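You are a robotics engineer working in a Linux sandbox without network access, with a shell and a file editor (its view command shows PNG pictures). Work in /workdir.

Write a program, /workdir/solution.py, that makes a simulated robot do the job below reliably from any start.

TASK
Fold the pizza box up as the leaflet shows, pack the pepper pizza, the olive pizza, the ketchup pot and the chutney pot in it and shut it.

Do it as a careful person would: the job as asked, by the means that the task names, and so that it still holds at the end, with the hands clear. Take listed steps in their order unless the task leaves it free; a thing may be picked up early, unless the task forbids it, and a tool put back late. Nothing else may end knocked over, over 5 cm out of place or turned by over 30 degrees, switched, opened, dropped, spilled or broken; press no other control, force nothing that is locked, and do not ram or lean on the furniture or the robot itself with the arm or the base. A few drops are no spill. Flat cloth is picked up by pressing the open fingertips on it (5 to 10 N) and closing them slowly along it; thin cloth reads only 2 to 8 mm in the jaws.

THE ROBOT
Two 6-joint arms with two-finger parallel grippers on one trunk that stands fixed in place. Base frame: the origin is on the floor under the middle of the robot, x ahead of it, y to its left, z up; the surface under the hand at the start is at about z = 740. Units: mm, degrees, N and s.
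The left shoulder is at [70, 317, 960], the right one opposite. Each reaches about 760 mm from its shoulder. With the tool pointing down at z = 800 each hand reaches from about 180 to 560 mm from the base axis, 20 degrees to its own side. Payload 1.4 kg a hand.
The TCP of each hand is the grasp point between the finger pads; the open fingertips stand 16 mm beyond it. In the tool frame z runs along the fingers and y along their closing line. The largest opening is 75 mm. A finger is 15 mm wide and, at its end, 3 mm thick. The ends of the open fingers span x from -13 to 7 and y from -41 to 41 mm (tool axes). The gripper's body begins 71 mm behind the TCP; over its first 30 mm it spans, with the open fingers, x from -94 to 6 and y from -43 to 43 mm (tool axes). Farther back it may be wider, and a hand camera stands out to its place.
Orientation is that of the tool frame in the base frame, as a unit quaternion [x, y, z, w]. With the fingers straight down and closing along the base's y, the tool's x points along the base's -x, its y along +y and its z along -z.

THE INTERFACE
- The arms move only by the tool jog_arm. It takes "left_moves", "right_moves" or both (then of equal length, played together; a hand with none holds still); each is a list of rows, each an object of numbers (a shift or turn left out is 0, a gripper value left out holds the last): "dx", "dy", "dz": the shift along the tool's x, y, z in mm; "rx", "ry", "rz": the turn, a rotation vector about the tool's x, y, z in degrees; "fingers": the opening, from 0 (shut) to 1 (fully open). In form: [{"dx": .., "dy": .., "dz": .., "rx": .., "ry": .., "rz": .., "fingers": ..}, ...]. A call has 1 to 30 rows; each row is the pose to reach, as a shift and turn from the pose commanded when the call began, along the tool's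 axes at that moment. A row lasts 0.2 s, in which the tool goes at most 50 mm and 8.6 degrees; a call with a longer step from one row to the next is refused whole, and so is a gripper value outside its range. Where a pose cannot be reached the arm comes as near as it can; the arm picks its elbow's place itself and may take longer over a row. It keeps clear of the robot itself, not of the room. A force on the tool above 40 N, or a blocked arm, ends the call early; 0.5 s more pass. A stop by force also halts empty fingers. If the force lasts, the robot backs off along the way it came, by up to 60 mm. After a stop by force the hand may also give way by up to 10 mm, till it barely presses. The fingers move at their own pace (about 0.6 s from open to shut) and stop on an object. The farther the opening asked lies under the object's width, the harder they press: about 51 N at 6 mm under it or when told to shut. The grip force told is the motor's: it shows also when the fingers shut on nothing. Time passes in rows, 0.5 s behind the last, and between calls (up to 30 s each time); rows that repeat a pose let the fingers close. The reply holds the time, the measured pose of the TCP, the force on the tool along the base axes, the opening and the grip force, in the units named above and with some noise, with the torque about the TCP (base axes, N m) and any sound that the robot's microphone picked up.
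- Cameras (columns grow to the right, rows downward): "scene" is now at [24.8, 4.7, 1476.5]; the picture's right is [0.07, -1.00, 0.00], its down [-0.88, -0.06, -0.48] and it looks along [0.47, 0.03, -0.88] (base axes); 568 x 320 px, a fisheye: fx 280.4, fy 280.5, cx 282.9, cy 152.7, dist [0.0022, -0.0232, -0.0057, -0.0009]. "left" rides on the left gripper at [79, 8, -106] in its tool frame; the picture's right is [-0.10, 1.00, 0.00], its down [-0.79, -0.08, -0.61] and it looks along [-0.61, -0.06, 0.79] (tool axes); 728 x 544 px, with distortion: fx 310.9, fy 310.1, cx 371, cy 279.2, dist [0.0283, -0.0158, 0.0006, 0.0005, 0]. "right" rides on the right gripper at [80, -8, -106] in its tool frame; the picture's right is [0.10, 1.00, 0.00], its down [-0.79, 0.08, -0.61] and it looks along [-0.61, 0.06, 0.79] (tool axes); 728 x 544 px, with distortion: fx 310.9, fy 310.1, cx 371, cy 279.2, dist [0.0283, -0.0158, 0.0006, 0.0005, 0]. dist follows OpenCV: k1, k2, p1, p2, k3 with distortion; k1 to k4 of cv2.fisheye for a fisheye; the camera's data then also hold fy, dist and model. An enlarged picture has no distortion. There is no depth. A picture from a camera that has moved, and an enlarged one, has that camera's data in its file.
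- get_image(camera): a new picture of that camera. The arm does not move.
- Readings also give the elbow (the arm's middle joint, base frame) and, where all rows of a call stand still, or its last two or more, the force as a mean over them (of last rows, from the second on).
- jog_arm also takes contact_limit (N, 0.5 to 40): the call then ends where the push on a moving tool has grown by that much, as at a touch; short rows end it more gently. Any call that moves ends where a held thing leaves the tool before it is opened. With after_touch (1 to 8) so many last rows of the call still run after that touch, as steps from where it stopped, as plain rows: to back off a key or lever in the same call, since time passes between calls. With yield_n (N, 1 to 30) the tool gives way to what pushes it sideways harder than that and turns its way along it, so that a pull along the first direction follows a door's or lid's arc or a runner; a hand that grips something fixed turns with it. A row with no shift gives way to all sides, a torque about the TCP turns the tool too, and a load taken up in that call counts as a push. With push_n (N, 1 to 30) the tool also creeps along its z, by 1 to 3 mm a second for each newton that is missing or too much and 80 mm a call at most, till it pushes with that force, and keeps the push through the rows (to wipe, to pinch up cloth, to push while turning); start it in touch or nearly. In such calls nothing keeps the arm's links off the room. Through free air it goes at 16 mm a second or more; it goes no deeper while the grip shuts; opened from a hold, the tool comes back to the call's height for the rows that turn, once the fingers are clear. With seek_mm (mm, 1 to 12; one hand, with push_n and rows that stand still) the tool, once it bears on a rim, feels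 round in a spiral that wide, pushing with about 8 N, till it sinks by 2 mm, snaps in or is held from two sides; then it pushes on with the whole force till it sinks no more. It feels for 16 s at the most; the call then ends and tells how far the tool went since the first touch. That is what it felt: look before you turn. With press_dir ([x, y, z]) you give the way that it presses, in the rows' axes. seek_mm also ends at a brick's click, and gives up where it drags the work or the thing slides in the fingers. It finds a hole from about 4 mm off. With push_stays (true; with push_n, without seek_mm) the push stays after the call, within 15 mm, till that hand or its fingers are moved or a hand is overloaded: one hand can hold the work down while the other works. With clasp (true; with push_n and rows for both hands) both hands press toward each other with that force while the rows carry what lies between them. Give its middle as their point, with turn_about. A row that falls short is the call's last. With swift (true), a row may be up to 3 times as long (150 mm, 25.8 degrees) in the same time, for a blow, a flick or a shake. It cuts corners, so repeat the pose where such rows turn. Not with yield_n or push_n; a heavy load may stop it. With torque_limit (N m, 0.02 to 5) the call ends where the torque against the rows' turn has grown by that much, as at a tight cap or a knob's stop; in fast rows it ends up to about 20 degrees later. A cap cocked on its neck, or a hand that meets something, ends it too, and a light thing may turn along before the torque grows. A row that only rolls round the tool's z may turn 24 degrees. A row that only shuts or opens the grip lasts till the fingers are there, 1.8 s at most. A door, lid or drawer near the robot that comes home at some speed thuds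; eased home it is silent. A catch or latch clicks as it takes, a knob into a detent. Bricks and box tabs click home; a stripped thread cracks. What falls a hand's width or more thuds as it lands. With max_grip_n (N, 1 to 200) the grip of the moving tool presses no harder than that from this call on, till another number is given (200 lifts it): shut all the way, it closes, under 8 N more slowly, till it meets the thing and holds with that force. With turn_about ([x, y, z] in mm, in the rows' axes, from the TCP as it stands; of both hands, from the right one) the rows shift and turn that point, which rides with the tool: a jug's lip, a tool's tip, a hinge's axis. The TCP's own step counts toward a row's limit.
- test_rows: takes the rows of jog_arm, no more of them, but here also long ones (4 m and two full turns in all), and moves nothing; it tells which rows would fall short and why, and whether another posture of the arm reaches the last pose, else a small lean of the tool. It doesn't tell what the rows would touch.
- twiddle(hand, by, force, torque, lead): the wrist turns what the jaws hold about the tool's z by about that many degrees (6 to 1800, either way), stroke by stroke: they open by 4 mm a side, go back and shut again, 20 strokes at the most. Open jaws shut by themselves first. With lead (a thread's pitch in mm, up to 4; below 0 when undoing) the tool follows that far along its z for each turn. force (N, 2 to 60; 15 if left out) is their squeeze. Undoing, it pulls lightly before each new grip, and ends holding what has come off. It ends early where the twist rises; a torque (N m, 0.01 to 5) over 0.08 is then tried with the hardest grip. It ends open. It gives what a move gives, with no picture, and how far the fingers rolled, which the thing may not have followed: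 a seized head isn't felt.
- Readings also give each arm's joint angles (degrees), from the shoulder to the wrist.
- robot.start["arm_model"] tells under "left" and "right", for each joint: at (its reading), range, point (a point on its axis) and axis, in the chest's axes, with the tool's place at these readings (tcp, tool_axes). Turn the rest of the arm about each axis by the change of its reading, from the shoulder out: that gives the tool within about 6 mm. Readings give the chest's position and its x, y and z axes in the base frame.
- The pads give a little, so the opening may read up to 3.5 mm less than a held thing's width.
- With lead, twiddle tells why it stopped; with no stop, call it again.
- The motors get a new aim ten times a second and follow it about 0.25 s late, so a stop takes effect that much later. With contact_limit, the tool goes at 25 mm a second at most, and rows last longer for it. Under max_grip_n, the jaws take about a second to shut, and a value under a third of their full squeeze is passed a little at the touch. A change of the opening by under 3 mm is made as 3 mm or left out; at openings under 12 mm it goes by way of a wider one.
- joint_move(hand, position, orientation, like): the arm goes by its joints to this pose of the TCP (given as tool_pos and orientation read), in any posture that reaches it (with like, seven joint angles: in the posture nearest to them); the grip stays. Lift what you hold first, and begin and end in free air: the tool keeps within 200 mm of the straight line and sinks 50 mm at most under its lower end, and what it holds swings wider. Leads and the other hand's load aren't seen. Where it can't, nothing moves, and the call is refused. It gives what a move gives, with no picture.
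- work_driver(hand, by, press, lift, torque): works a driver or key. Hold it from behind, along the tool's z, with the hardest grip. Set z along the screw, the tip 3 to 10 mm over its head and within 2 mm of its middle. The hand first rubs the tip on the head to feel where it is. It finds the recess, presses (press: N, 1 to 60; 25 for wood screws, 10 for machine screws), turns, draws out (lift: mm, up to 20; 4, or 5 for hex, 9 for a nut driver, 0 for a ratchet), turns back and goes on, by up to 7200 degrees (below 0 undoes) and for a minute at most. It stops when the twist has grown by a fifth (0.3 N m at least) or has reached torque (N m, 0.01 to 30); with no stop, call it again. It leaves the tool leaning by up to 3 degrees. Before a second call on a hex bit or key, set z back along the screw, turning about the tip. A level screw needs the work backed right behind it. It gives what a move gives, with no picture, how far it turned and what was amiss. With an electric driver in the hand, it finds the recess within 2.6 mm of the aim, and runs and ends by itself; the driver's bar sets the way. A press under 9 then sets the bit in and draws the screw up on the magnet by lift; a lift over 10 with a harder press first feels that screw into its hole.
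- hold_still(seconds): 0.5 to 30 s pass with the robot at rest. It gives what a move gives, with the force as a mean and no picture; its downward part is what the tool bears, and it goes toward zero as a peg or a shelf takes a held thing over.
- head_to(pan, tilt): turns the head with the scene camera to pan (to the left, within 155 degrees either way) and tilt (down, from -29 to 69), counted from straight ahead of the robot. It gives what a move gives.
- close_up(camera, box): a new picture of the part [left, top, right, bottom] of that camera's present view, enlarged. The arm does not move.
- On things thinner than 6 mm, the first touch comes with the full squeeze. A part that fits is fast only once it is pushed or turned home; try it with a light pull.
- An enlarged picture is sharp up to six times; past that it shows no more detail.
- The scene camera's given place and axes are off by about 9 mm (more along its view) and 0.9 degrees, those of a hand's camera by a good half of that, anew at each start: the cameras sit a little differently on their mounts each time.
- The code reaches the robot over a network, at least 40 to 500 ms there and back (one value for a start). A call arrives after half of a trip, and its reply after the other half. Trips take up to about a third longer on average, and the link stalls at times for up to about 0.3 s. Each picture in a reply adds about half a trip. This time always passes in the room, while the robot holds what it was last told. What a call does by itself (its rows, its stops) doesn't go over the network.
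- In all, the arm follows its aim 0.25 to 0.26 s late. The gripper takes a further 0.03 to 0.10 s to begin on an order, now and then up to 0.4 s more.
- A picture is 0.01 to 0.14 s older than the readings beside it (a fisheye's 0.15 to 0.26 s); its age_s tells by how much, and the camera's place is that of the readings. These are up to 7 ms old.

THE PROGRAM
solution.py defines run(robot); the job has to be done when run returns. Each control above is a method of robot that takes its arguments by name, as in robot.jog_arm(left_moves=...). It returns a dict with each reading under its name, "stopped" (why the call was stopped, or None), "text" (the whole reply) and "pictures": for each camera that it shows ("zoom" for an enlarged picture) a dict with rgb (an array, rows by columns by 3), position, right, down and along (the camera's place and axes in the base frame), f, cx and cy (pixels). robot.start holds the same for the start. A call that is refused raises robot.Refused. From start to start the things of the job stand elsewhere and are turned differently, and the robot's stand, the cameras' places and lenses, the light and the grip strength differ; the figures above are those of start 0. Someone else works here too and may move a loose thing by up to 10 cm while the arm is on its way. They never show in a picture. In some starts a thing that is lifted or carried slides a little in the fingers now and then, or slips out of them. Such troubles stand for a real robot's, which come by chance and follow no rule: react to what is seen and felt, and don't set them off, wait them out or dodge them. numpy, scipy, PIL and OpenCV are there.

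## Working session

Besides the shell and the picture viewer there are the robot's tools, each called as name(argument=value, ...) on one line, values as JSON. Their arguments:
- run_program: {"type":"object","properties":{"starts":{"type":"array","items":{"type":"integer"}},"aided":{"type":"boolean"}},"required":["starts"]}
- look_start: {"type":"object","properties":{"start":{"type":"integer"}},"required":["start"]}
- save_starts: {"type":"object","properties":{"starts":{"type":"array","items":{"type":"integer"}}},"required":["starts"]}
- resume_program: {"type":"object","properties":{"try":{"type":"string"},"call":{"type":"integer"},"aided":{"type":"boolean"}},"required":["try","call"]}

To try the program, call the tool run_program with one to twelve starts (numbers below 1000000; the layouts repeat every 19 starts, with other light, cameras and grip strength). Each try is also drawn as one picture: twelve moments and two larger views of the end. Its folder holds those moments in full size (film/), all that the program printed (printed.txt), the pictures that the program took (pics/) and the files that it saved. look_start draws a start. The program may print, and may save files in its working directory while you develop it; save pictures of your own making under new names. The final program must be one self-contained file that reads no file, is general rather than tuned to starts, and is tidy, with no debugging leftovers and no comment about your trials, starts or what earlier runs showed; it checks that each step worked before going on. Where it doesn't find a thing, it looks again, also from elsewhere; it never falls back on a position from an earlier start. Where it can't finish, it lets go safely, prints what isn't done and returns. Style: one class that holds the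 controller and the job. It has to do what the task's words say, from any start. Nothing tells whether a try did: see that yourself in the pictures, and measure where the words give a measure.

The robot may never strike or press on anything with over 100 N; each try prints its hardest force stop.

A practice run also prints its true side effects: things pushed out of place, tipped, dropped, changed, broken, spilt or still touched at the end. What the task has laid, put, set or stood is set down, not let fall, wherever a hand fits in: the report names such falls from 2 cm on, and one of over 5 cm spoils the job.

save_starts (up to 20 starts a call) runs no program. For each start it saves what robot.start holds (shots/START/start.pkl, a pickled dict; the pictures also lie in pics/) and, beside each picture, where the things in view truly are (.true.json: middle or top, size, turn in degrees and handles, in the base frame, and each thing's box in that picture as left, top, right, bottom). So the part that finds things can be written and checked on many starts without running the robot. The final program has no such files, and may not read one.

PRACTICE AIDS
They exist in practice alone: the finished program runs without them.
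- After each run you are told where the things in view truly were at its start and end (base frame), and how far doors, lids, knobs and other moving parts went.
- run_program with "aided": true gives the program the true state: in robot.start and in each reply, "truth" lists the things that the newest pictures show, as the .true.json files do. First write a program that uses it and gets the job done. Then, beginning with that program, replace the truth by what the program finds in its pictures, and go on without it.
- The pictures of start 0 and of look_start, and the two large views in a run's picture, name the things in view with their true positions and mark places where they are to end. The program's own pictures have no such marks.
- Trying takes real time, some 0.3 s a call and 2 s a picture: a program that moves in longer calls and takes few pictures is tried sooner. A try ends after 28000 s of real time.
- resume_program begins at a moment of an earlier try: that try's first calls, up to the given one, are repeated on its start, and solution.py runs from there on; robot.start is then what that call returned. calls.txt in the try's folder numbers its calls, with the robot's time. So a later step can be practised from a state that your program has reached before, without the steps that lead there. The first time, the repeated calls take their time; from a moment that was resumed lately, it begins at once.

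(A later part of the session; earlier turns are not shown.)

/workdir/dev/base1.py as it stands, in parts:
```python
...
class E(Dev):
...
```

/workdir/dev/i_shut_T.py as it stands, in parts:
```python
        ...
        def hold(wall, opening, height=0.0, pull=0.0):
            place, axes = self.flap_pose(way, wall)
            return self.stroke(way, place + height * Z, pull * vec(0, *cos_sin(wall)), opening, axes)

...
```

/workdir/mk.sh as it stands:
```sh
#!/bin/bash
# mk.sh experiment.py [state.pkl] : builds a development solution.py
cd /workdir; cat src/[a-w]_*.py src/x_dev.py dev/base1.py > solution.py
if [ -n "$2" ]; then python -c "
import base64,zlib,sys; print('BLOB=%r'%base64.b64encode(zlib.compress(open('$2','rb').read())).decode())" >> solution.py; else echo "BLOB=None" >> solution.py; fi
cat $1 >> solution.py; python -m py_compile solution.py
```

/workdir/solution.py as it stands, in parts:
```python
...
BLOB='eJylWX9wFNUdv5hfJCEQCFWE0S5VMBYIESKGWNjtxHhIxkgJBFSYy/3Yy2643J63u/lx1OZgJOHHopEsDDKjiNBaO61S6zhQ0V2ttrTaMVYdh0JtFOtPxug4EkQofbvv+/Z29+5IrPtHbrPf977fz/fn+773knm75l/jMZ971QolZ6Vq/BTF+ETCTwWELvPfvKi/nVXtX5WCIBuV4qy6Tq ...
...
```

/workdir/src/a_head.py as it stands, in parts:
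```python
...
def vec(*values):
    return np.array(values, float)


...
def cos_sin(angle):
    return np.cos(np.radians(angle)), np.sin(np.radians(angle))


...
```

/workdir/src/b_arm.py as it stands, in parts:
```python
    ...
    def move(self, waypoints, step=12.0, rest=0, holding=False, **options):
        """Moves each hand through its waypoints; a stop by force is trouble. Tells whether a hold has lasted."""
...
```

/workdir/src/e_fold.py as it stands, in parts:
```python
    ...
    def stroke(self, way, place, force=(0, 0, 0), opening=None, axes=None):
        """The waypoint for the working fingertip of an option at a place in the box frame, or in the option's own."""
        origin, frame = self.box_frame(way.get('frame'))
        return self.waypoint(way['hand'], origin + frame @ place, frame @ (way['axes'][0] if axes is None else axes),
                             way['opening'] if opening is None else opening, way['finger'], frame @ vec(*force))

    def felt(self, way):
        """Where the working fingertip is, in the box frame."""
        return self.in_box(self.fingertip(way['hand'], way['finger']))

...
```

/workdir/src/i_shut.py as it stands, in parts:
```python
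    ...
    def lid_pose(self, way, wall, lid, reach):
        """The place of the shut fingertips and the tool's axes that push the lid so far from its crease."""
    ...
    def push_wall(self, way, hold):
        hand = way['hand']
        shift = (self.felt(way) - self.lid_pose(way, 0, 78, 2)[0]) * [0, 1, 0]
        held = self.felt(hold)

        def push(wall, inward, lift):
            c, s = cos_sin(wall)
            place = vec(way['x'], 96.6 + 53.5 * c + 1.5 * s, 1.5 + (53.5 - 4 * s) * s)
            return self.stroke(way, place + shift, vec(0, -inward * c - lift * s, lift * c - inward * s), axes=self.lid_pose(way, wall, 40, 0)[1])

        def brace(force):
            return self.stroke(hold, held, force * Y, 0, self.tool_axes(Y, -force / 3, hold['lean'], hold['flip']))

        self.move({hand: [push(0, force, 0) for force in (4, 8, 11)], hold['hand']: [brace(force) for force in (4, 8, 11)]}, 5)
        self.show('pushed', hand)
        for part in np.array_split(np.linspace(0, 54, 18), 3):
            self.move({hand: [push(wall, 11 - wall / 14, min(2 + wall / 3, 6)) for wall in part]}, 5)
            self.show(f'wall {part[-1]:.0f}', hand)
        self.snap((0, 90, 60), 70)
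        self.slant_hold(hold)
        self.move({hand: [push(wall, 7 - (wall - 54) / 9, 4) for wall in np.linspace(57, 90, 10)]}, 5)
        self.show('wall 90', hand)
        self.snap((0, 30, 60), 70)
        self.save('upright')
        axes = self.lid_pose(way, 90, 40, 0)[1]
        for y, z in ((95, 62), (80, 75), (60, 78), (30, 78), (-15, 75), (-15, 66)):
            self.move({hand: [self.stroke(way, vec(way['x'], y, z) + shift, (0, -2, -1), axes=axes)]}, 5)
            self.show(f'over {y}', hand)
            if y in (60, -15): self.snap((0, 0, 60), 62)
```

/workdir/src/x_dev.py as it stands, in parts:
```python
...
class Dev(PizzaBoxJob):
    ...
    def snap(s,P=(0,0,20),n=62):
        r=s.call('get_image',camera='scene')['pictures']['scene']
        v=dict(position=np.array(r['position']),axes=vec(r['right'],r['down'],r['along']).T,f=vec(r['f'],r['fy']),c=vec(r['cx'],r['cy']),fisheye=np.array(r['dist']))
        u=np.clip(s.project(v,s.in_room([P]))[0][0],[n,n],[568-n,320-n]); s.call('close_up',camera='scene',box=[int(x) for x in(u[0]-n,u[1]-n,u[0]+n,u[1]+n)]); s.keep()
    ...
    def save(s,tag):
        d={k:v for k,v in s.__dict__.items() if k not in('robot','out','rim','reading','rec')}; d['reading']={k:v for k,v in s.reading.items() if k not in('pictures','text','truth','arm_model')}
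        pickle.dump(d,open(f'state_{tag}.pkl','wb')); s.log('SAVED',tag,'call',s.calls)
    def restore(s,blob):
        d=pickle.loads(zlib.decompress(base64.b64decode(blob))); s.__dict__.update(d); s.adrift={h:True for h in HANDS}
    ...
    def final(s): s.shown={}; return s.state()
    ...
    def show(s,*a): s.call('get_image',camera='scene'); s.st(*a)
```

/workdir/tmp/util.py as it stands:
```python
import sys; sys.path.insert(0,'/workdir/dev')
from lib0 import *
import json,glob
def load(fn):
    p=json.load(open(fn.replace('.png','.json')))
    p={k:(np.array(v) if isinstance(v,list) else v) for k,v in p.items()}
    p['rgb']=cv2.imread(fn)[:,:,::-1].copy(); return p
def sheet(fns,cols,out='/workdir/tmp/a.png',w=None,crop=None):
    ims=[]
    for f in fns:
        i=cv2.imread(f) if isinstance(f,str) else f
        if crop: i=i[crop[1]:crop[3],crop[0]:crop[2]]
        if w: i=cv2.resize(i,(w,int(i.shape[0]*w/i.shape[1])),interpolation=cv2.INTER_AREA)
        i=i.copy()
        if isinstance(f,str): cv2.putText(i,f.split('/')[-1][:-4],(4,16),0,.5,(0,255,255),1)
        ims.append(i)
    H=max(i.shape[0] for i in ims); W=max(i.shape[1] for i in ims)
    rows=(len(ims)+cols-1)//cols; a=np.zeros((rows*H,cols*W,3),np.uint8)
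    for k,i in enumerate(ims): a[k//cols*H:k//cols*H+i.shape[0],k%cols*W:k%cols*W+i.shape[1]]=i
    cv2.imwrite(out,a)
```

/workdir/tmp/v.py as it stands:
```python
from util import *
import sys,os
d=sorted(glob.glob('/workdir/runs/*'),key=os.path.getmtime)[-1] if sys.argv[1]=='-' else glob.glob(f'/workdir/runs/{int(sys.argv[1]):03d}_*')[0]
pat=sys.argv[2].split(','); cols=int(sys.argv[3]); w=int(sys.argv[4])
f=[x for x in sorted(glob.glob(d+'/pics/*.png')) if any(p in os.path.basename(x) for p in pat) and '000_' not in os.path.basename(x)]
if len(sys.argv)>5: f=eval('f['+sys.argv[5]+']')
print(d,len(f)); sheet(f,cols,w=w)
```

```bash
cd /workdir; cat src/d_plan.py src/e_fold.py src/f_straddle.py src/x_dev.py dev/base1.py
```

```text
    # ---------------------------------------------------------------- choosing hands and postures

    @staticmethod
    def tool_axes(push, back=0.0, lean=0.0, flip=1):
        """Fingers down and closing along the way of the push; leaning back from that way, and sideways."""
        upright = np.stack([np.cross(flip * push, -Z), flip * push, -Z], 1)
        return turn(back * np.cross(push, Z)) @ upright @ about(1, lean)

    @staticmethod
    def option(axes, places, opening, finger=0, cost=0.0, **more):
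        """One way to do a step: the places that a fingertip passes in the box frame, with the tool's axes."""
        places = np.array(places, float)
        axes = np.broadcast_to(axes, (len(places), 3, 3))
        return dict(axes=axes, tcp=places - axes @ vec(0, finger * opening / 2, TIP), opening=opening,
                    finger=finger, cost=cost, **more)

    def clear_of_card(self, options, angles, skip, wanted=8.0):
        """The options in which the hand keeps off the panels that it isn't meant to touch."""
        balls = self.hand_balls(options[0]['opening'])
        middles = np.array([o['tcp'][:, None] + balls[:, :3] @ o['axes'].transpose(0, 2, 1) for o in options])
        distance = (self.card_distance(middles, angles, skip) - balls[:, 3]).min((1, 2))
        return [dict(o, cost=o['cost'] + max(wanted - d, 0) / wanted) for o, d in zip(options, distance) if d > 0]

    @staticmethod
    def tightness(room, least, ample):
        """The cost of having little room."""
        return np.where(room > least, 5 * np.maximum((ample - room) / (ample - least), 0) ** 3, np.inf)

    def rate(self, hand, options, boxes, avoid=None):
        """The cost of each option for a hand, with the box at each of these places; and the joint angles."""
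        origin, frame = self.box_frame(boxes)
        frame = frame[:, None, None]
        tcp = origin[:, None, None] + apply(frame, [o['tcp'] for o in options])
        q = self.solve(hand, tcp, frame @ np.array([o['axes'] for o in options]))
        margin = self.joint_margin(hand, q).min(-1)
        usable = (margin > 1) & (abs(np.diff(q[..., 5])).max(-1, initial=0) < 150)
        middles, radii = self.arm_balls(hand, q[usable], options[0]['opening'])
        room = np.full(margin.shape, -1.0)
        avoid = self.loose_things() if avoid is None else avoid
        near = self.things_distance(middles, [name for name in self.things if name not in avoid]) + 8
        guarded = box_distance(self.arm_balls(hand, q[usable] - self.offsets[hand], options[0]['opening'])[0], *PLATFORM) - 14
        room[usable] = (np.minimum(self.room_distance(middles), np.minimum(near, guarded)) - radii).min((-1, -2))
        cost = [o['cost'] for o in options] + self.tightness(margin, 1, 15) + self.tightness(room, 4, 26)
        if 'foot' in options[0]:
            feet = origin[:, None] + apply(frame[:, 0], [o['foot'] for o in options])
            cost = cost + self.tightness(self.table_room(feet), 6, 25)
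        return cost, q

    def choose(self, works, holds, boxes, fares, hands=HANDS):
        """The cheapest place for the box, with an option for the working hand and one for the other."""
        best = (np.inf,)
        for hand in hands:
            work_cost, work_q = self.rate(hand, works, boxes)
            order = np.argsort(work_cost.min(1) + fares)[:60]
            order = order[np.isfinite(work_cost[order].min(1))]
            if len(order) == 0:
                continue
            if holds is None:
                n, i = order[0], work_cost[order[0]].argmin()
                best = min(best, (fares[n] + work_cost[n, i], boxes[n], dict(works[i], hand=hand), None), key=lambda plan: plan[0])
                continue
            hold_cost, hold_q = self.rate(OTHER[hand], holds, boxes[order])
            bound = work_cost[order].min(1) + hold_cost.min(1) + fares[order]
            for m in np.argsort(bound)[:16]:
                if bound[m] >= best[0]:
                    break
                n = order[m]
                i, j = (np.argsort(cost)[:min(50, np.isfinite(cost).sum())] for cost in (work_cost[n], hold_cost[m]))
                gap = self.gap(self.arm_balls(hand, work_q[n, i][:, None], works[0]['opening']),
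                               self.arm_balls(OTHER[hand], hold_q[m, j][None, :, -1:], holds[0]['opening'])).min(-1)
                total = fares[n] + work_cost[n, i][:, None] + hold_cost[m, j] + self.tightness(gap, 18, 60)
                a, b = np.unravel_index(total.argmin(), total.shape)
                if total[a, b] < best[0]:
                    best = (total[a, b], boxes[n], dict(works[i[a]], hand=hand), dict(holds[j[b]], hand=OTHER[hand]))
        return best

    def hold_options(self, spots, angles):
        """Ways to press the base on the table with the shut fingers."""
        options = []
        tilts = [(0, 0)] + list(itertools.product((20, 36), range(0, 360, 45)))
        for spot, (tilt, toward), roll in itertools.product(spots, tilts, range(0, 360, 60)):
            axes = turn(tilt * vec(*cos_sin(toward), 0)) @ about(2, roll) @ np.diag([-1.0, 1, -1])
            options.append(self.option(axes, [vec(*spot[:2], CARD + 60), vec(*spot[:2], CARD)], 0, cost=spot[2] + (tilt / 50) ** 2, spot=vec(*spot[:2], CARD), foot=vec(*spot[:2], 0)))
        return self.clear_of_card(options, angles, ['base'] + [name for name in angles if self.lies_flat(name, angles)])

    def lies_flat(self, name, angles):
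        return name == 'base' or (abs(angles[name]) < 8 and self.lies_flat(PANELS[name][0], angles))

    # ---------------------------------------------------------------- strokes

    def on_panel(self, name, point, **changes):
        """Where a point of the flat blank lies in the box frame, with some creases at other angles."""
        angles = dict(self.angles, **{key.replace('_', ' '): value for key, value in changes.items()})
        axes, shift = self.panel_frames(angles)[name]
        return shift + axes @ vec(*point)

    def stroke(self, way, place, force=(0, 0, 0), opening=None, axes=None):
        """The waypoint for the working fingertip of an option at a place in the box frame, or in the option's own."""
        origin, frame = self.box_frame(way.get('frame'))
        return self.waypoint(way['hand'], origin + frame @ place, frame @ (way['axes'][0] if axes is None else axes),
                             way['opening'] if opening is None else opening, way['finger'], frame @ vec(*force))

    def felt(self, way):
        """Where the working fingertip is, in the box frame."""
        return self.in_box(self.fingertip(way['hand'], way['finger']))

    def press(self, hold):
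        """Presses the base on the table."""
        hand, spot = hold['hand'], hold['spot']
        self.settle(hand, self.stroke(hold, spot + 10 * Z))
        self.move({hand: [self.stroke(hold, spot - 3 * Z)]}, 5)
        spot = self.felt(hold)
        self.move({hand: [self.stroke(hold, spot, -force * Z) for force in (8, 16, 24)]}, 8)
        self.bear_down(hand, self.stroke(hold, spot, -24 * Z), 0, 23)
        self.st('hold', hand)

    def let_up(self, hold):
        spot = self.felt(hold)
        self.move({hold['hand']: [self.stroke(hold, spot, -6 * Z), self.stroke(hold, spot + 8 * Z), self.stroke(hold, spot + 68 * Z)]}, 20)

    def ear_pose(self, ear, flip, lean, angle, side):
        """The place between the fingertips and the tool's axes that hold an ear at these angles of its own and of its side."""
        sign, end = SIDES[ear.split()[0]], 1 if 'back' in ear else -1
        axes, shift = self.panel_frames({**self.angles, ear: angle, PANELS[ear][0]: side})[ear]
        grasp = np.stack([flip * end * Y, np.cross(-sign * X, flip * end * Y), -sign * X], 1) @ about(1, -flip * lean)
        return shift + axes @ vec(sign * 131, end * (93.1 + 40 - lean / 8), CARD / 2), axes @ grasp

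    def ear_options(self, ear):
        """Ways to take an ear from above and turn it in, all the way or a part of it."""
        options, start = [], self.angles[ear]
        grasps = [(1, 0), (1, 14), (1, 28), (-1, -24), (-1, -12), (-1, 0), (-1, 12), (-1, 24)]
        for (flip, lean), askew, (most, cost) in itertools.product(grasps, (0, 24), ((145, 0), (132, 0.6), (100, 1.4), (80, 1.8))):
            if most > 100 or start < 30:
                above = self.ear_pose(ear, flip, lean, start, 86)[0] + 50 * Z
                places, axes = zip(*[self.ear_pose(ear, flip, lean, angle, 86) for angle in np.linspace(start + askew, most, 5)])
                options.append(self.option(np.array([axes[0], *axes]), [above, *places], 44, cost=cost + (lean / 40) ** 2 + askew / 80,
                                           flip=flip, lean=lean, most=most, askew=askew))
        return options

    def fold_ear(self, way, ear):
        hand, side, most = way['hand'], self.angles[PANELS[ear][0]], way['most']

        def hold(angle, side, opening, height=0.0, askew=0.0):
            place = self.ear_pose(ear, way['flip'], way['lean'], angle, side)[0]
            axes = self.ear_pose(ear, way['flip'], way['lean'], angle + askew, side)[1]
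            return self.stroke(way, place + height * Z, opening=opening, axes=axes)

        start, upright = self.angles[ear], max(side, 84)
        self.settle(hand, hold(start, side, 44, 30, way['askew']))
        self.move({hand: [hold(start, side, 44, 0, way['askew']), hold(start, side, 16, 0, way['askew']),
                          hold(start + way['askew'], upright, 0)]}, 10, rest=4, max_grip_n=25)
        self.st('grip', hand)
        start += way['askew']
        for part in np.array_split(np.linspace(start, most, 24), 3):
            self.move({hand: [hold(angle, upright, 0) for angle in part]}, 12)
            self.st(f'ear {part[-1]:.0f}', hand)
        self.snap()
        self.call('hold_still', seconds=20 if most == 132 else 8)
        rest = 0.62 * most
        self.move({hand: [hold(angle, upright, 0) for angle in np.linspace(most, rest, 10)] + [hold(rest, upright, 30)] * 3 + [hold(rest, upright, 30, 55)]}, 15)
        self.st('rest', hand)

    def front_options(self):
        """Ways to raise the front wall with one finger and to fold its inner wall down with the other."""
        path = [(-185, 95, 0), (-185, 35, 0), (-155, 80, -18), (-152, 2, 14), (-98, 45, 14), (-98, 45, 40), (-98, 22, 0), (-98, 75, 0)]
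        return [self.option([self.tool_axes(Y, back, lean, flip) for _, _, back in path], [(x, y, z) for y, z, _ in path], OPEN, -flip,
                            (lean / 45) ** 2 + abs(x) / 100, x=x, lean=lean, flip=flip)
                for x, lean, flip in itertools.product((-20, 0, 20), (-30, -15, 0, 15, 30), (1, -1))]

    def lift_front(self, way):
        """Pulls the front wall off the table by the upright inner wall."""
        hand, wall = way['hand'], self.angles['front wall']
        slope = wall + self.angles['wall top']

        def hold(share, opening, height=0.0):
            angle, upright = wall + share * (56 - wall), slope + share * (108 - slope)
            place = self.on_panel('inner wall', (way['x'], -178, CARD / 2), front_wall=angle, wall_top=upright - angle)
            axes = self.tool_axes(Y, np.clip(90 - upright, -18, 14), way['lean'], way['flip'])
            return self.stroke(dict(way, finger=0), place + height * Z, opening=opening, axes=axes)

        self.settle(hand, hold(0, 50, 35))
        self.move({hand: [hold(0, 50), hold(0, 16), hold(0, 0)]}, 10, rest=4, max_grip_n=30)
        self.st('grip', hand)
        self.move({hand: [hold(share, 0) for share in np.linspace(0, 1, 12)]}, 8, rest=2)
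        self.st('lifted', hand)
        self.move({hand: [hold(share, 0) for share in np.linspace(1, 0.5, 5)] + [hold(0.5, 40)] * 3 + [hold(0.5, 40, 40)]}, 10)
        self.st('rest', hand)

    def lock_front(self, way):
        hand, x = way['hand'], way['x']

        def spot(y, z, back, opening=OPEN, push=0.0, down=0.0, asked=None):
            axes = self.tool_axes(Y, back, way['lean'], way['flip'])
            row = self.stroke(way, vec(x, y, z), push * Y, opening, axes)
            row[:6] += self.spring(hand, row[:6], vec(0, -way['finger'] * opening / 2, TIP), -down * Z)
            return np.r_[row[:6], opening if asked is None else asked]

        def behind(angle):
            _, y, z = self.on_panel('front wall', (0, -152, -1), front_wall=angle)
            height = min(z - 4, 16)
            return spot(y + height * 0.25, min(z - height + max(angle - 70, 0) / 2, 45), 14, push=2 + angle / 30)

        wall = self.angles['front wall']
        _, y, z = self.on_panel('front wall', (0, -152, -1))
        self.move({hand: [spot(y - 12, 75, 14)]}, 20)
        self.settle(hand, spot(y - 12, z + 15, 14))
        self.move({hand: [spot(y - 12, max(z - 16, 1), 14)]}, 10)
        self.move({hand: [behind(angle) for angle in np.linspace(wall, 90, 12)]}, 8)
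        self.st('wall', hand, way['finger'])
        self.move({hand: [spot(-98.1, 44, back, push=5) for back in (20, 27, 34, 40)]}, 8)
        self.st('tilted', hand, way['finger'])
        self.snap()
        rows = []
        for slope, back, radius in ((36, 40, 33), (20, 34, 33), (0, 23, 33), (-20, 15, 33), (-35, 11, 34), (-50, 7, 36), (-60, 3, 39)):
            c, s = cos_sin(slope)
            ahead, z = 8.2 + radius * c - 1.5 * s, 52 + radius * s + 1.5 * c + (4 if slope > 30 else 0)
            tilt = cos_sin(back)
            rows += [spot(-98.1, z - ahead * tilt[1] / tilt[0], back, ahead / tilt[0], 4, 6 * c * (slope < 10))] * 2
        self.move({hand: rows}, 6, max_grip_n=200)
        self.st('down', hand, way['finger']); self.st('   B', hand, -way['finger'])
        self.heard = ''
        for height in (14, 11, 8):
            self.move({hand: [spot(-98.1, height, 0, 28, 3)]}, 6, max_grip_n=200)
            self.move({hand: [spot(-98.1, height, 0, 12, 3, 0, 0)]}, 4, rest=6)
            self.st('pinch', hand, way['finger'])
            if self.reading[hand + '_grip_width'] < 12:
                self.move({hand: [spot(-98.1, height, 0, 10, 0, 0, 0)]}, rest=10, max_grip_n=4)
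                self.st('eased', hand, way['finger'])
                if 'click' not in self.heard:
                    self.move({hand: [spot(-98.1, height - 3, 0, 10, 0, 8, 0)]}, 3, rest=4, max_grip_n=8)
                    self.st('dragged', hand, way['finger'])
            if 'click' in self.heard:
                break
        self.move({hand: [spot(-98.1 - gap, 14, 0, 10 + 2 * gap) for gap in (5, 10, 15)] + [spot(-113, 80, 0, 40)]}, 15, max_grip_n=200)
        self.st('rest', hand, way['finger'])
        return 'click' in self.heard

    def straddle_options(self, name):
        """Ways to fold a panel with one hand: one finger pins its parent down, the other takes its edge."""
        hinge, push, width, shifts = self.crease_of(name)
        options = []
        for shift, lean, flip in itertools.product(shifts, (-30, -15, 0, 15, 30), (1, -1)):
            if name.endswith('wall') and (lean > 0 or shift != -flip * (30 + 0.7 * lean)):
                continue
            middle = hinge + shift * np.cross(push, Z)
            near, far = middle + (OPEN - 6 - width) * push, middle + (width + 6) * push
            axes = [self.tool_axes(push, -tilt, lean, flip) for tilt in (0, 0, 20, self.TILT, self.TILT)]
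            options.append(self.option(axes, [near + 65 * Z, near, near, near, far], OPEN, flip, (lean / 45) ** 2,
                                       foot=middle + 15 * push, hinge=middle, push=push, width=width, lean=lean, flip=flip))
        return options

    @staticmethod
    def crease_of(name):
        """A flat panel's crease, the way from its edge to the crease, its width and places along it."""
        if name == 'flap':
            return vec(0, 329.5, CARD / 2), -Y, 41.9, (-45, 0, 45)
        if name.endswith('wall'):
            shifts = (-30, -19.5, -9, 9, 19.5, 30)
            return (vec(0, -149, CARD / 2), Y, 50, shifts) if name == 'inner wall' else (vec(0, -96.6, CARD / 2), Y, 55, shifts)
        sign = SIDES[name.split()[0]]
        if name.endswith('wing'):
            return vec(sign * 97.1, 252, CARD / 2), -sign * X, 42.2, (-32, 0, 32)
        return vec(sign * 101.6, 0, CARD / 2), -sign * X, 49.9, (-60, -30, 0, 30, 60)

    def span(self, width, foothold, depth, angle):
        """The tool's tilt and opening at which the outer finger holds a panel at this angle, its edge so deep in the jaws."""
        c, s = cos_sin(angle)
        ahead, up = foothold + width * c + CARD / 2 * s, width * s - CARD / 2 * c - CARD / 2
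        tilt = min(np.degrees(np.arctan2(up, ahead) - np.arcsin(min(depth / np.hypot(ahead, up), 1))), self.TILT)
        if angle - tilt < 90 and angle < 90 + self.TILT:
            return tilt, np.dot((ahead, up), cos_sin(tilt))
        radius = min((foothold * cos_sin(self.TILT)[1] + CARD) / max(cos_sin(angle - self.TILT)[1], 0.1), width - 12)
        ahead, up = foothold + radius * c + CARD / 2 * s, radius * s - CARD / 2 * c - CARD / 2
        return np.degrees(np.arctan2(up, ahead)), np.hypot(ahead, up)

    def straddle(self, way, angle, goal, dwell=0):
        hand, flip, push, width = way['hand'], way['flip'], way['push'], way['width']
        frame = self.box_frame()[1]
        c, s = cos_sin(angle)
        for foothold in np.arange(width + 7, 0, -0.5):
            depth = min(width * s, max(width - foothold * cos_sin(self.TILT)[1], 12))
            if self.span(width, foothold, depth, angle)[1] < OPEN - 6:
                break
        foot = way['hinge'] + foothold * push + (CARD / 2 + 6 * abs(cos_sin(way['lean'])[1])) * Z

        def pose(place, tilt, opening, press, lift, asked):
            axes = self.tool_axes(push, -tilt, way['lean'], flip)
            row = self.stroke(way, place, -press * Z, opening, axes)
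            q = self.stroke(way, place, opening=opening, axes=axes)[:6]
            row[:6] += self.spring(hand, q, vec(0, -flip * opening / 2, TIP), frame @ axes @ (-lift * Z))
            return np.r_[row[:6], asked]

        tilt, opening = self.span(width, foothold, depth, angle)
        lift = -3 if angle < 6 else 0
        self.settle(hand, pose(foot + 8 * Z, tilt, OPEN, 0, 0, OPEN))
        self.move({hand: [pose(foot - 3 * Z, tilt, OPEN, 0, 0, OPEN)]}, 4)
        foot = self.felt(way)
        trim = self.trim[hand]
        self.move({hand: [pose(foot, tilt, OPEN, press, lift, OPEN) for press in (10, 24)]}, 6)
        self.bear_down(hand, pose(foot, tilt, OPEN, 24, lift, OPEN), flip, 22)
        self.move({hand: [pose(foot, tilt, opening, 26, lift, opening - 6)]}, 6, rest=3, max_grip_n=self.SQUEEZE)
        self.st(f'squeeze d{foothold:.0f} h{depth:.0f} t{tilt:.0f} w{opening:.0f}', hand, flip); self.st('   B', hand, -flip)
        slack = self.reading[hand + '_grip_width'] - opening
        reached = angle
        while reached < goal:
            rows = []
            for _ in range(3):
                reached = min(reached + 4 + reached / 30, goal)
                tilt, opening = self.span(width, foothold, depth, reached)
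                steep = np.clip((reached - tilt - 25) / 25, 0, 1)
                opening += slack * (1 - steep)
                rows.append(pose(foot, tilt, opening, self.PRESS, 3 * (1 - steep), opening - 6 + 4.5 * steep))
                if tilt >= self.TILT and reached - tilt < 42 or tilt > self.TILT + 7:
                    goal = reached
            held = self.move({hand: rows}, 6, holding=True, max_grip_n=self.SQUEEZE + 5 * steep)
            self.st(f'to {reached:.0f} t{tilt:.0f} w{opening:.0f}', hand, flip); self.st('   B', hand, -flip)
            if not held or self.reading[hand + '_grip_width'] > opening + 4.5:
                break
        if dwell and reached > 120:
            self.call('hold_still', seconds=dwell); self.st('dwell', hand, flip)
        w = self.reading[hand + '_grip_width']
        back = [pose(foot, max(tilt, 25 * steep), o, p, 0, o) for o, p in ((min(w + 8, OPEN), 20), ((w + OPEN) / 2, 15), (OPEN, 10))]
        self.move({hand: back}, 8, max_grip_n=200)
        self.trim[hand] = trim
        self.move({hand: [pose(foot + 8 * Z, max(tilt, 25 * steep), OPEN, 0, 0, OPEN)]}, 8)
        self.st('rest', hand, flip)

import pickle, time, base64, zlib
np.set_printoptions(precision=1, suppress=True, linewidth=220)
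SHORT={'lid flap':'flap','left lid wing':'left wing','right lid wing':'right wing'}
KNOWN={'mean force','time_s','tool_pos','orientation','contact_force','wrist_torque','grip_width','gripper_force','joint angles','elbow','chest position','chest axes','head pan, tilt','stopped','text','pictures','truth'}
class Dev(PizzaBoxJob):
    def __init__(s, robot):
        s.T={}; s.calls=0; s.out=open('log.txt','w'); s.rec=[]; s.truth(robot.start); super().__init__(robot)
    def truth(s,r):
        for t in r.get('truth',[]) or []: s.T[t['name']]=t
    def call(s,control,**kw):
        r=super().call(control,**kw); s.calls+=1; s.truth(r)
        if r.get('stopped'): s.log('STOPPED',r['stopped'])
        for k in r:
            if 'joints allow' not in k and k not in KNOWN and k.replace('left_','').replace('right_','') not in KNOWN and control not in('get_image','close_up'): s.log('KEY',control,k,str(r[k])[:150])
        return r
    def log(s,*a): print(f'[{s.calls} {s.reading["time_s"]:.0f}s]',*a,file=s.out,flush=True)
    def tang(s): return {SHORT.get(n[10:],n[10:]):t['now'] for n,t in s.T.items() if 'now' in t and n.startswith('pizza box')}
    def tbox(s): b=s.T['pizza box']; return vec(*b['centre'][:2],b['yaw'])
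    def state(s): return ' '.join(f"{''.join(w[0] for w in n.split()).upper()}={a:.0f}" for n,a in s.tang().items() if abs(a-s.__dict__.setdefault('shown',{}).get(n,0))>1.5 and not s.shown.__setitem__(n,a))+f" box{s.tbox()}"+(f" tilt{s.T['pizza box']['tilt']}" if s.T['pizza box']['tilt'] else '')
    def st(s,tag,h,finger=0):
        fr=s.box_frame()[1]; s.log(tag,h[0],'tip',s.in_box(s.fingertip(h,finger)),'F',s.force(h)@fr,'lag',(s.aimed_joints(h)-s.joints(h))[3:],'w',s.reading[h+'_grip_width'],'g',s.reading[h+'_gripper_force'],s.state())
    def snap(s,P=(0,0,20),n=62):
        r=s.call('get_image',camera='scene')['pictures']['scene']
        v=dict(position=np.array(r['position']),axes=vec(r['right'],r['down'],r['along']).T,f=vec(r['f'],r['fy']),c=vec(r['cx'],r['cy']),fisheye=np.array(r['dist']))
        u=np.clip(s.project(v,s.in_room([P]))[0][0],[n,n],[568-n,320-n]); s.call('close_up',camera='scene',box=[int(x) for x in(u[0]-n,u[1]-n,u[0]+n,u[1]+n)]); s.keep()
    def keep(s):
        s.rec.append((s.calls,s.tbox(),s.tang(),{h:s.joints(h) for h in HANDS},dict(s.opening))); pickle.dump(s.rec,open('rec.pkl','wb'))
    def save(s,tag):
        d={k:v for k,v in s.__dict__.items() if k not in('robot','out','rim','reading','rec')}; d['reading']={k:v for k,v in s.reading.items() if k not in('pictures','text','truth','arm_model')}
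        pickle.dump(d,open(f'state_{tag}.pkl','wb')); s.log('SAVED',tag,'call',s.calls)
    def restore(s,blob):
        d=pickle.loads(zlib.decompress(base64.b64decode(blob))); s.__dict__.update(d); s.adrift={h:True for h in HANDS}
    def route(s,h,goal,opening):
        t=time.process_time()
        try: return super().route(h,goal,opening)
        finally:
            if time.process_time()-t>1.5: s.log('route cpu',h,round(time.process_time()-t,1),s.clearance(h,np.array([s.aimed_joints(h),goal]),opening),s.aimed_joints(h),goal)
    def trace(s,h,l,e): pass
    def final(s): s.shown={}; return s.state()
    def settle(s,h,goal,*a):
        super().settle(h,goal,*a); e=s.pose(h)[0]-s.chain(h,goal[:6])[0]
        if np.linalg.norm(e)>3: s.log('UNSETTLED',h,e@s.box_frame()[1],'q',s.joints(h),'lack',goal[:6]-s.joints(h),'trim',s.trim[h],'F',s.force(h))
    def show(s,*a): s.call('get_image',camera='scene'); s.st(*a)
LEAF={340:(530,-304,-144),327:(541,-304,-142)}
class E(Dev):
    PUSH=13; BACKS=(5,14); TILT=38; SQUEEZE=12; PRESS=31
    table_edge=(vec(.707,-.707),115.)
    def sync(s):
        if type(s.robot).__name__=='Fake' and s.box is not None and s.calls>40 and s.things: return
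        s.box=s.tbox(); s.box[2]%=360; s.angles.update(s.tang()); s.obstacles.pop('tray',0)
        for n in PLACES: s.things[n]=vec(*s.T[n]['centre'][:2],s.T[n]['yaw'])
        if 'tray' not in s.things: s.things['tray']=s.absolute(vec(0,-18,-2),s.things['olive pizza'])
        if 'serving tray' in s.T: s.things['tray']=vec(*s.T['serving tray']['centre'][:2],s.T['serving tray']['yaw'])
    def begin(s):
        s.sync(); x,y,yaw=LEAF[int(s.box[0])]
        s.obstacles['leaflet']=(vec(x,y,TABLE),yaw,vec(-210,-96.5,0),vec(210,96.5,265),36)
        s.park('left','right'); s.call('head_to',pan=-10,tilt=62)
        for h in('right','left'):
            fits,tips=s.calibrate_hand(h); s.log(h,len(fits),s.offsets[h],s.mounts[h],tips is not None,'res',np.abs(s.hand_errors(fits,tips,s.offsets[h],s.mounts[h],s.box))[12:].max()); s.park(h)
    def ready(s,works,holds,shapes=()):
        t=time.process_time()
        r=s.choose(works,holds,s.box[None],np.zeros(1))
        if r[0]>1.5:
            b,f=s.placements(*shapes); r=s.choose(works,holds,b,f); s.log('placements',len(b),r[:2],'cpu',round(time.process_time()-t,1))
            if len(r)>1 and abs(r[1]-s.box).max()>1:
                s.shift_box(r[1])
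                r=s.choose(works,holds,s.box[None],np.zeros(1))
        if len(r)==1: raise Trouble('no plan')
        c,_,w,h=r; s.log('plan',round(c,2),w['hand'],{k:w[k] for k in('flip','lean','x','most','askew','top') if k in w},'x',w['axes'][0][:,0],'z',w['axes'][0][:,2],'hold',h and (h['spot'],h['axes'][0][:,2]),'cpu',round(time.process_time()-t,1))
        if h: s.park(w['hand']); s.travel(h['hand'],s.stroke(h,h['spot']+55*Z)); s.press(h)
        else: s.park(OTHER[w['hand']])
        s.travel(w['hand'],s.stroke(w,w['tcp'][0]+w['axes'][0]@vec(0,w['finger']*w['opening']/2,TIP)))
        return w,h
    def shift_box(s,goal):
        for i in range(3):
            done=s.slide(goal); s.call('get_image',camera='scene'); want=s.box; s.sync(); s.log('slid to',want,s.box)
            if done: break
    def ear(s,name,n=3):
        for i in range(n):
            s.sync()
            if s.angles[name]>72: break
            w,h=s.ready(s.ear_options(name),s.hold_options([(x,y,0) for x in(-55,0,55) for y in(-55,0,60)],s.angles))
            s.fold_ear(w,name); s.let_up(h); s.snap()
            if type(s.robot).__name__=='Fake': s.angles[name]=.6*w['most']
        s.save(name.replace(' ','_'))
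    def front(s):
        s.sync()
        w,h=s.ready(s.front_options(),s.hold_options([(x,y,0) for x in(-55,0,55) for y in(20,45,70)],s.angles))
        if s.angles['front wall']<15: s.lift_front(w); s.snap(); s.sync(); s.save('lifted')
        s.lock_front(w); s.let_up(h); s.snap(); s.save('front')
    def bent(s,name): return s.angles[name]+(s.angles['wall top'] if name=='inner wall' else 0)
    def solo(s,works): return s.ready(works,None)[0]
    def panel(s,name,goal,enough,n=4,dwell=0):
        s.call('get_image',camera='scene'); s.sync(); w=s.solo(s.straddle_options(name))
        for i in range(n):
            s.sync()
            if s.bent(name)>=enough: break
            try: s.straddle(w,s.bent(name),goal+(6 if s.bent(name)>enough-12 else 0),dwell)
            except Trouble as e:
                s.log('TROUBLE',e); s.move({w['hand']:[s.stroke(w,s.felt(w)+10*Z)]})
        s.move({w['hand']:[s.stroke(w,s.felt(w)+60*Z,axes=w['axes'][2])]})
        s.snap(); s.save(name.replace(' ','_'))
```

```bash
cd /workdir; python - <<'E'
s=open('src/i_shut.py').read()
i=s.index("        axes = self.lid_pose(way, 90, 40, 0)[1]\n")
s=s[:i]+'''        self.lower_lid(way, hold, shift)

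    def lower_lid(self, way, hold, shift):
        hand = way['hand']

        def push(lid, reach, force):
            place, axes = self.lid_pose(way, 90, lid, reach)
            c, s = cos_sin(lid)
            return self.stroke(way, place + shift, vec(0, -force * c, -force * s), axes=axes)

        stages = [(34, 5, 3), (34, 40, 2), (42, 80, 2), (56, 110, 2), (68, 115, 2), (76, 115, 3), (82, 115, 4)]
        for start, end in zip(stages, stages[1:]):
            self.move({hand: [push(*stage) for stage in np.linspace(start, end, 5)[1:]]}, 6)
            self.show(f'lid {end}', hand)
            if end[0] in (56, 76, 82): self.snap((0, -40, 60), 55)
        self.save('tucked')
        out = self.felt(hold) - 40 * hold['axes'][2][:, 2]
        self.move({hold['hand']: [self.stroke(hold, out, opening=24, axes=hold['axes'][2]), self.stroke(hold, out + vec(0, -40, 30), opening=24, axes=hold['axes'][2])]}, 6)
        self.show('withdrawn', hand)
        self.snap((0, -40, 60), 55)
        for force in (3, 8, 14):
            self.move({hand: [push(90, 115, force)]}, 5, rest=2)
            self.show(f'home {force}', hand)
        self.snap((0, -40, 60), 55)
        self.save('home')
        self.move({hand: [push(60, 115, 0)]}, 5, rest=5)
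        self.show('released', hand)
        self.snap((0, -40, 60), 55)
'''
open('src/i_shut.py','w').write(s)
E
cat > dev/h6.py <<'E'
def run(robot):
    s=E(robot); s.restore(BLOB)
    try: s.lower_lid(s.w,s.h,vec(0,-4,0))
    except Trouble as e: print(e)
    s.save('lowered'); print(s.final())
E
./mk.sh dev/h6.py runs/051_start8/state_upright.pkl; cd tmp; python fake.py 8 | tail -5
```

```text
[958 1680s] SAVED lowered call 958
BW=90 LBE=89 LS=91 L=33 LW=86 RFE=90 RBE=90 RS=90 RW=92 FW=90 WT=85 LFE=90 IW=94 F=82 box[466.  68. 152.] tilt3
```

resume_program(try="051_start8", call=924, aided=true)

```text
start 8: the program ran to its end; ended at 1685 s after 35 calls; force stops 0; side effects: box lid is still touched; picture: runs/052_start8/film.png
truly, at the start (base frame, mm): pizza box middle [340.0, -9.0, 741.0], turned 137.0 degrees; pepper pizza middle [720.0, -13.0, 755.0], turned 178.0 degrees; pizza box inside top [338.0, -10.0, 743.0], turned 137.0 degrees; olive pizza middle [719.0, 73.0, 755.0], turned -178.0 degrees; ketchup pot middle [757.0, 181.0, 760.0], turned -180.0 degrees; chutney pot middle [681.0, 181.0, 760.0], turned -180.0 degrees; pizza box back wall middle [256.0, -98.0, 741.0], turned to -0.0 degrees (shut 90.0, open 0.0); pizza box left back ear middle [349.0, -184.0, 741.0], turned to 0.0 degrees (shut 90.0, open 0.0); pizza box left side middle [432.0, -96.0, 741.0], turned to 0.0 degrees (shut 90.0, open 0.0); pizza box lid middle [177.0, -183.0, 741.0], turned to 0.0 degrees (shut 90.0, open 0.0); pizza box left lid wing middle [259.0, -265.0, 741.0], turned to 0.0 degrees (shut 90.0, open 0.0); pizza box right front ear middle [331.0, 167.0, 741.0], turned to -0.0 degrees (shut 90.0, open 0.0); pizza box right back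 ear middle [164.0, -11.0, 741.0], turned to 0.0 degrees (shut 90.0, open 0.0); pizza box right side middle [247.0, 77.0, 741.0], turned to 0.0 degrees (shut 90.0, open 0.0); pizza box right lid wing middle [89.0, -106.0, 741.0], turned to 0.0 degrees (shut 90.0, open 0.0); box leaflet middle [530.0, -304.0, 873.0], turned -144.0 degrees
truly, at the end (base frame, mm): pizza box middle [517.0, 168.0, 741.0], turned 137.0 degrees; pepper pizza middle [506.0, 121.0, 754.0], turned 137.0 degrees; pizza box inside top [516.0, 167.0, 743.0], turned 137.0 degrees; olive pizza middle [562.0, 175.0, 754.0], turned 140.0 degrees; ketchup pot middle [438.0, 195.0, 759.0], turned 133.0 degrees; chutney pot middle [493.0, 236.0, 759.0], turned 101.0 degrees; pizza box lid middle [462.0, 108.0, 874.0], turned to 40.3 degrees (shut 90.0, open 0.0); pizza box wall top middle [580.0, 237.0, 792.0], turned to 86.5 degrees (shut 90.0, open 0.0); pizza box inner wall middle [578.0, 234.0, 767.0], turned to 92.7 degrees (shut 90.0, open 0.0); pizza box front wall middle [583.0, 239.0, 767.0], turned to 89.4 degrees (shut 90.0, open 0.0); pizza box left lid wing middle [550.0, 53.0, 871.0], turned to 76.3 degrees (shut 90.0, open 0.0); pizza box right front ear middle [527.0, 286.0, 767.0], turned to 89.6 degrees (shut 90.0, open 0.0); pizza box back wall middle [446.0, 91.0, 765.0], turned to 70.1 degrees (shut 90.0, open 0.0); pizza box left back ear middle [508.0, 49.0, 767.0], turned to 88.0 degrees (shut 90.0, open 0.0); pizza box lid flap middle [497.0, 146.0, 956.0], turned to 82.1 degrees (shut 90.0, open 0.0); pizza box right side middle [442.0, 237.0, 767.0], turned to 89.8 degrees (shut 90.0, open 0.0)
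truly, parts that move: pizza box back wall turns from 90 (shut) to 0 (open) degrees: -0 at the start, -0 to 91.3 on the way, 70.1 at the end; pizza box left back ear turns from 90 (shut) to 0 (open) degrees: 0 at the start, 0 to 110.5 on the way, 88 at the end; pizza box left side turns from 90 (shut) to 0 (open) degrees: 0 at the start, 0 to 91.5 on the way, 91 at the end; pizza box lid turns from 90 (shut) to 0 (open) degrees: 0 at the start, 0 to 68.2 on the way, 40.3 at the end; pizza box left lid wing turns from 90 (shut) to 0 (open) degrees: 0 at the start, 0 to 85.5 on the way, 76.3 at the end; pizza box right front ear turns from 90 (shut) to 0 (open) degrees: -0 at the start, -0 to 90 on the way, 89.6 at the end; pizza box right back ear turns from 90 (shut) to 0 (open) degrees: 0 at the start, 0 to 101.4 on the way, 100.6 at the end; pizza box right side turns from 90 (shut) to 0 (open) degrees: 0 at the start, 0 to 90 on the way, 89.8 at the end
BW=70 LBE=88 LS=91 L=40 LW=76 RFE=90 RBE=101 RS=90 RW=92 FW=89 WT=86 LFE=90 IW=93 F=82 box[517. 168. 137.]
```

```bash
cd /workdir; tmp/l 052; cd tmp; python v.py 52 zoom 3 520
```

```text
925 STOPPED stopped in row 9 (left hand): the held thing left the tool
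925 KEY jog_arm stopped in row 9 (left hand) the held thing left the tool
927 lid (34, 40, 2) r [-1 74.1 81] F [-0.4 0.6 -3.5] w 0.0 g 42.2 BW=88 L=42 box[468 75 150]
929 lid (42, 80, 2) r [-1.2 42.5 113.9] F [4.6 12.1 2.2] w 0.0 g 41.9 box[469 77 150] tilt2
931 lid (56, 110, 2) r [11.1 20 114.7] F [5.9 20.7 7.5] w 0.0 g 42.1 LW=79 box[472 98 144] tilt3
935 lid (68, 115, 2) r [20.6 7.7 106.6] F [5.1 23.6 16] w 0.0 g 41.7 BW=91 LBE=93 LW=76 box[475 114 139]
937 lid (76, 115, 3) r [26.7 -0.9 104.7] F [0.2 23.2 23.8] w 0.0 g 41.8 LBE=101 box[476 123 136]
941 lid (82, 115, 4) r [31.3 -5.6 103.1] F [-0.2 23.7 29.7] w 0.0 g 41.6 LBE=110 L=41 box[477 128 134]
943 SAVED tucked call 943
945 withdrawn r [24.1 -28.4 103.3] F [2.3 6.1 17.6] w 0.0 g 40.9 LBE=108 IW=93 box[492 149 133]
949 home 3 r [14.8 -34.2 84.6] F [4.9 11.3 14.8] w 0.0 g 42.1 LBE=102 RBE=101 box[511 166 135]
951 home 8 r [15.4 -33.3 82.3] F [3.9 8.9 17.7] w 0.0 g 41.8
953 home 14 r [18.7 -25.6 73.6] F [2.4 6.2 20.4] w 0.0 g 42.2
955 SAVED home call 955
957 released r [-2 -9.2 111.1] F [-4.5 -6.9 -2.7] w 0.0 g 42.1 BW=70 LBE=88 box[517 168 137]
959 SAVED lowered call 959

/workdir/runs/052_start8 7
```

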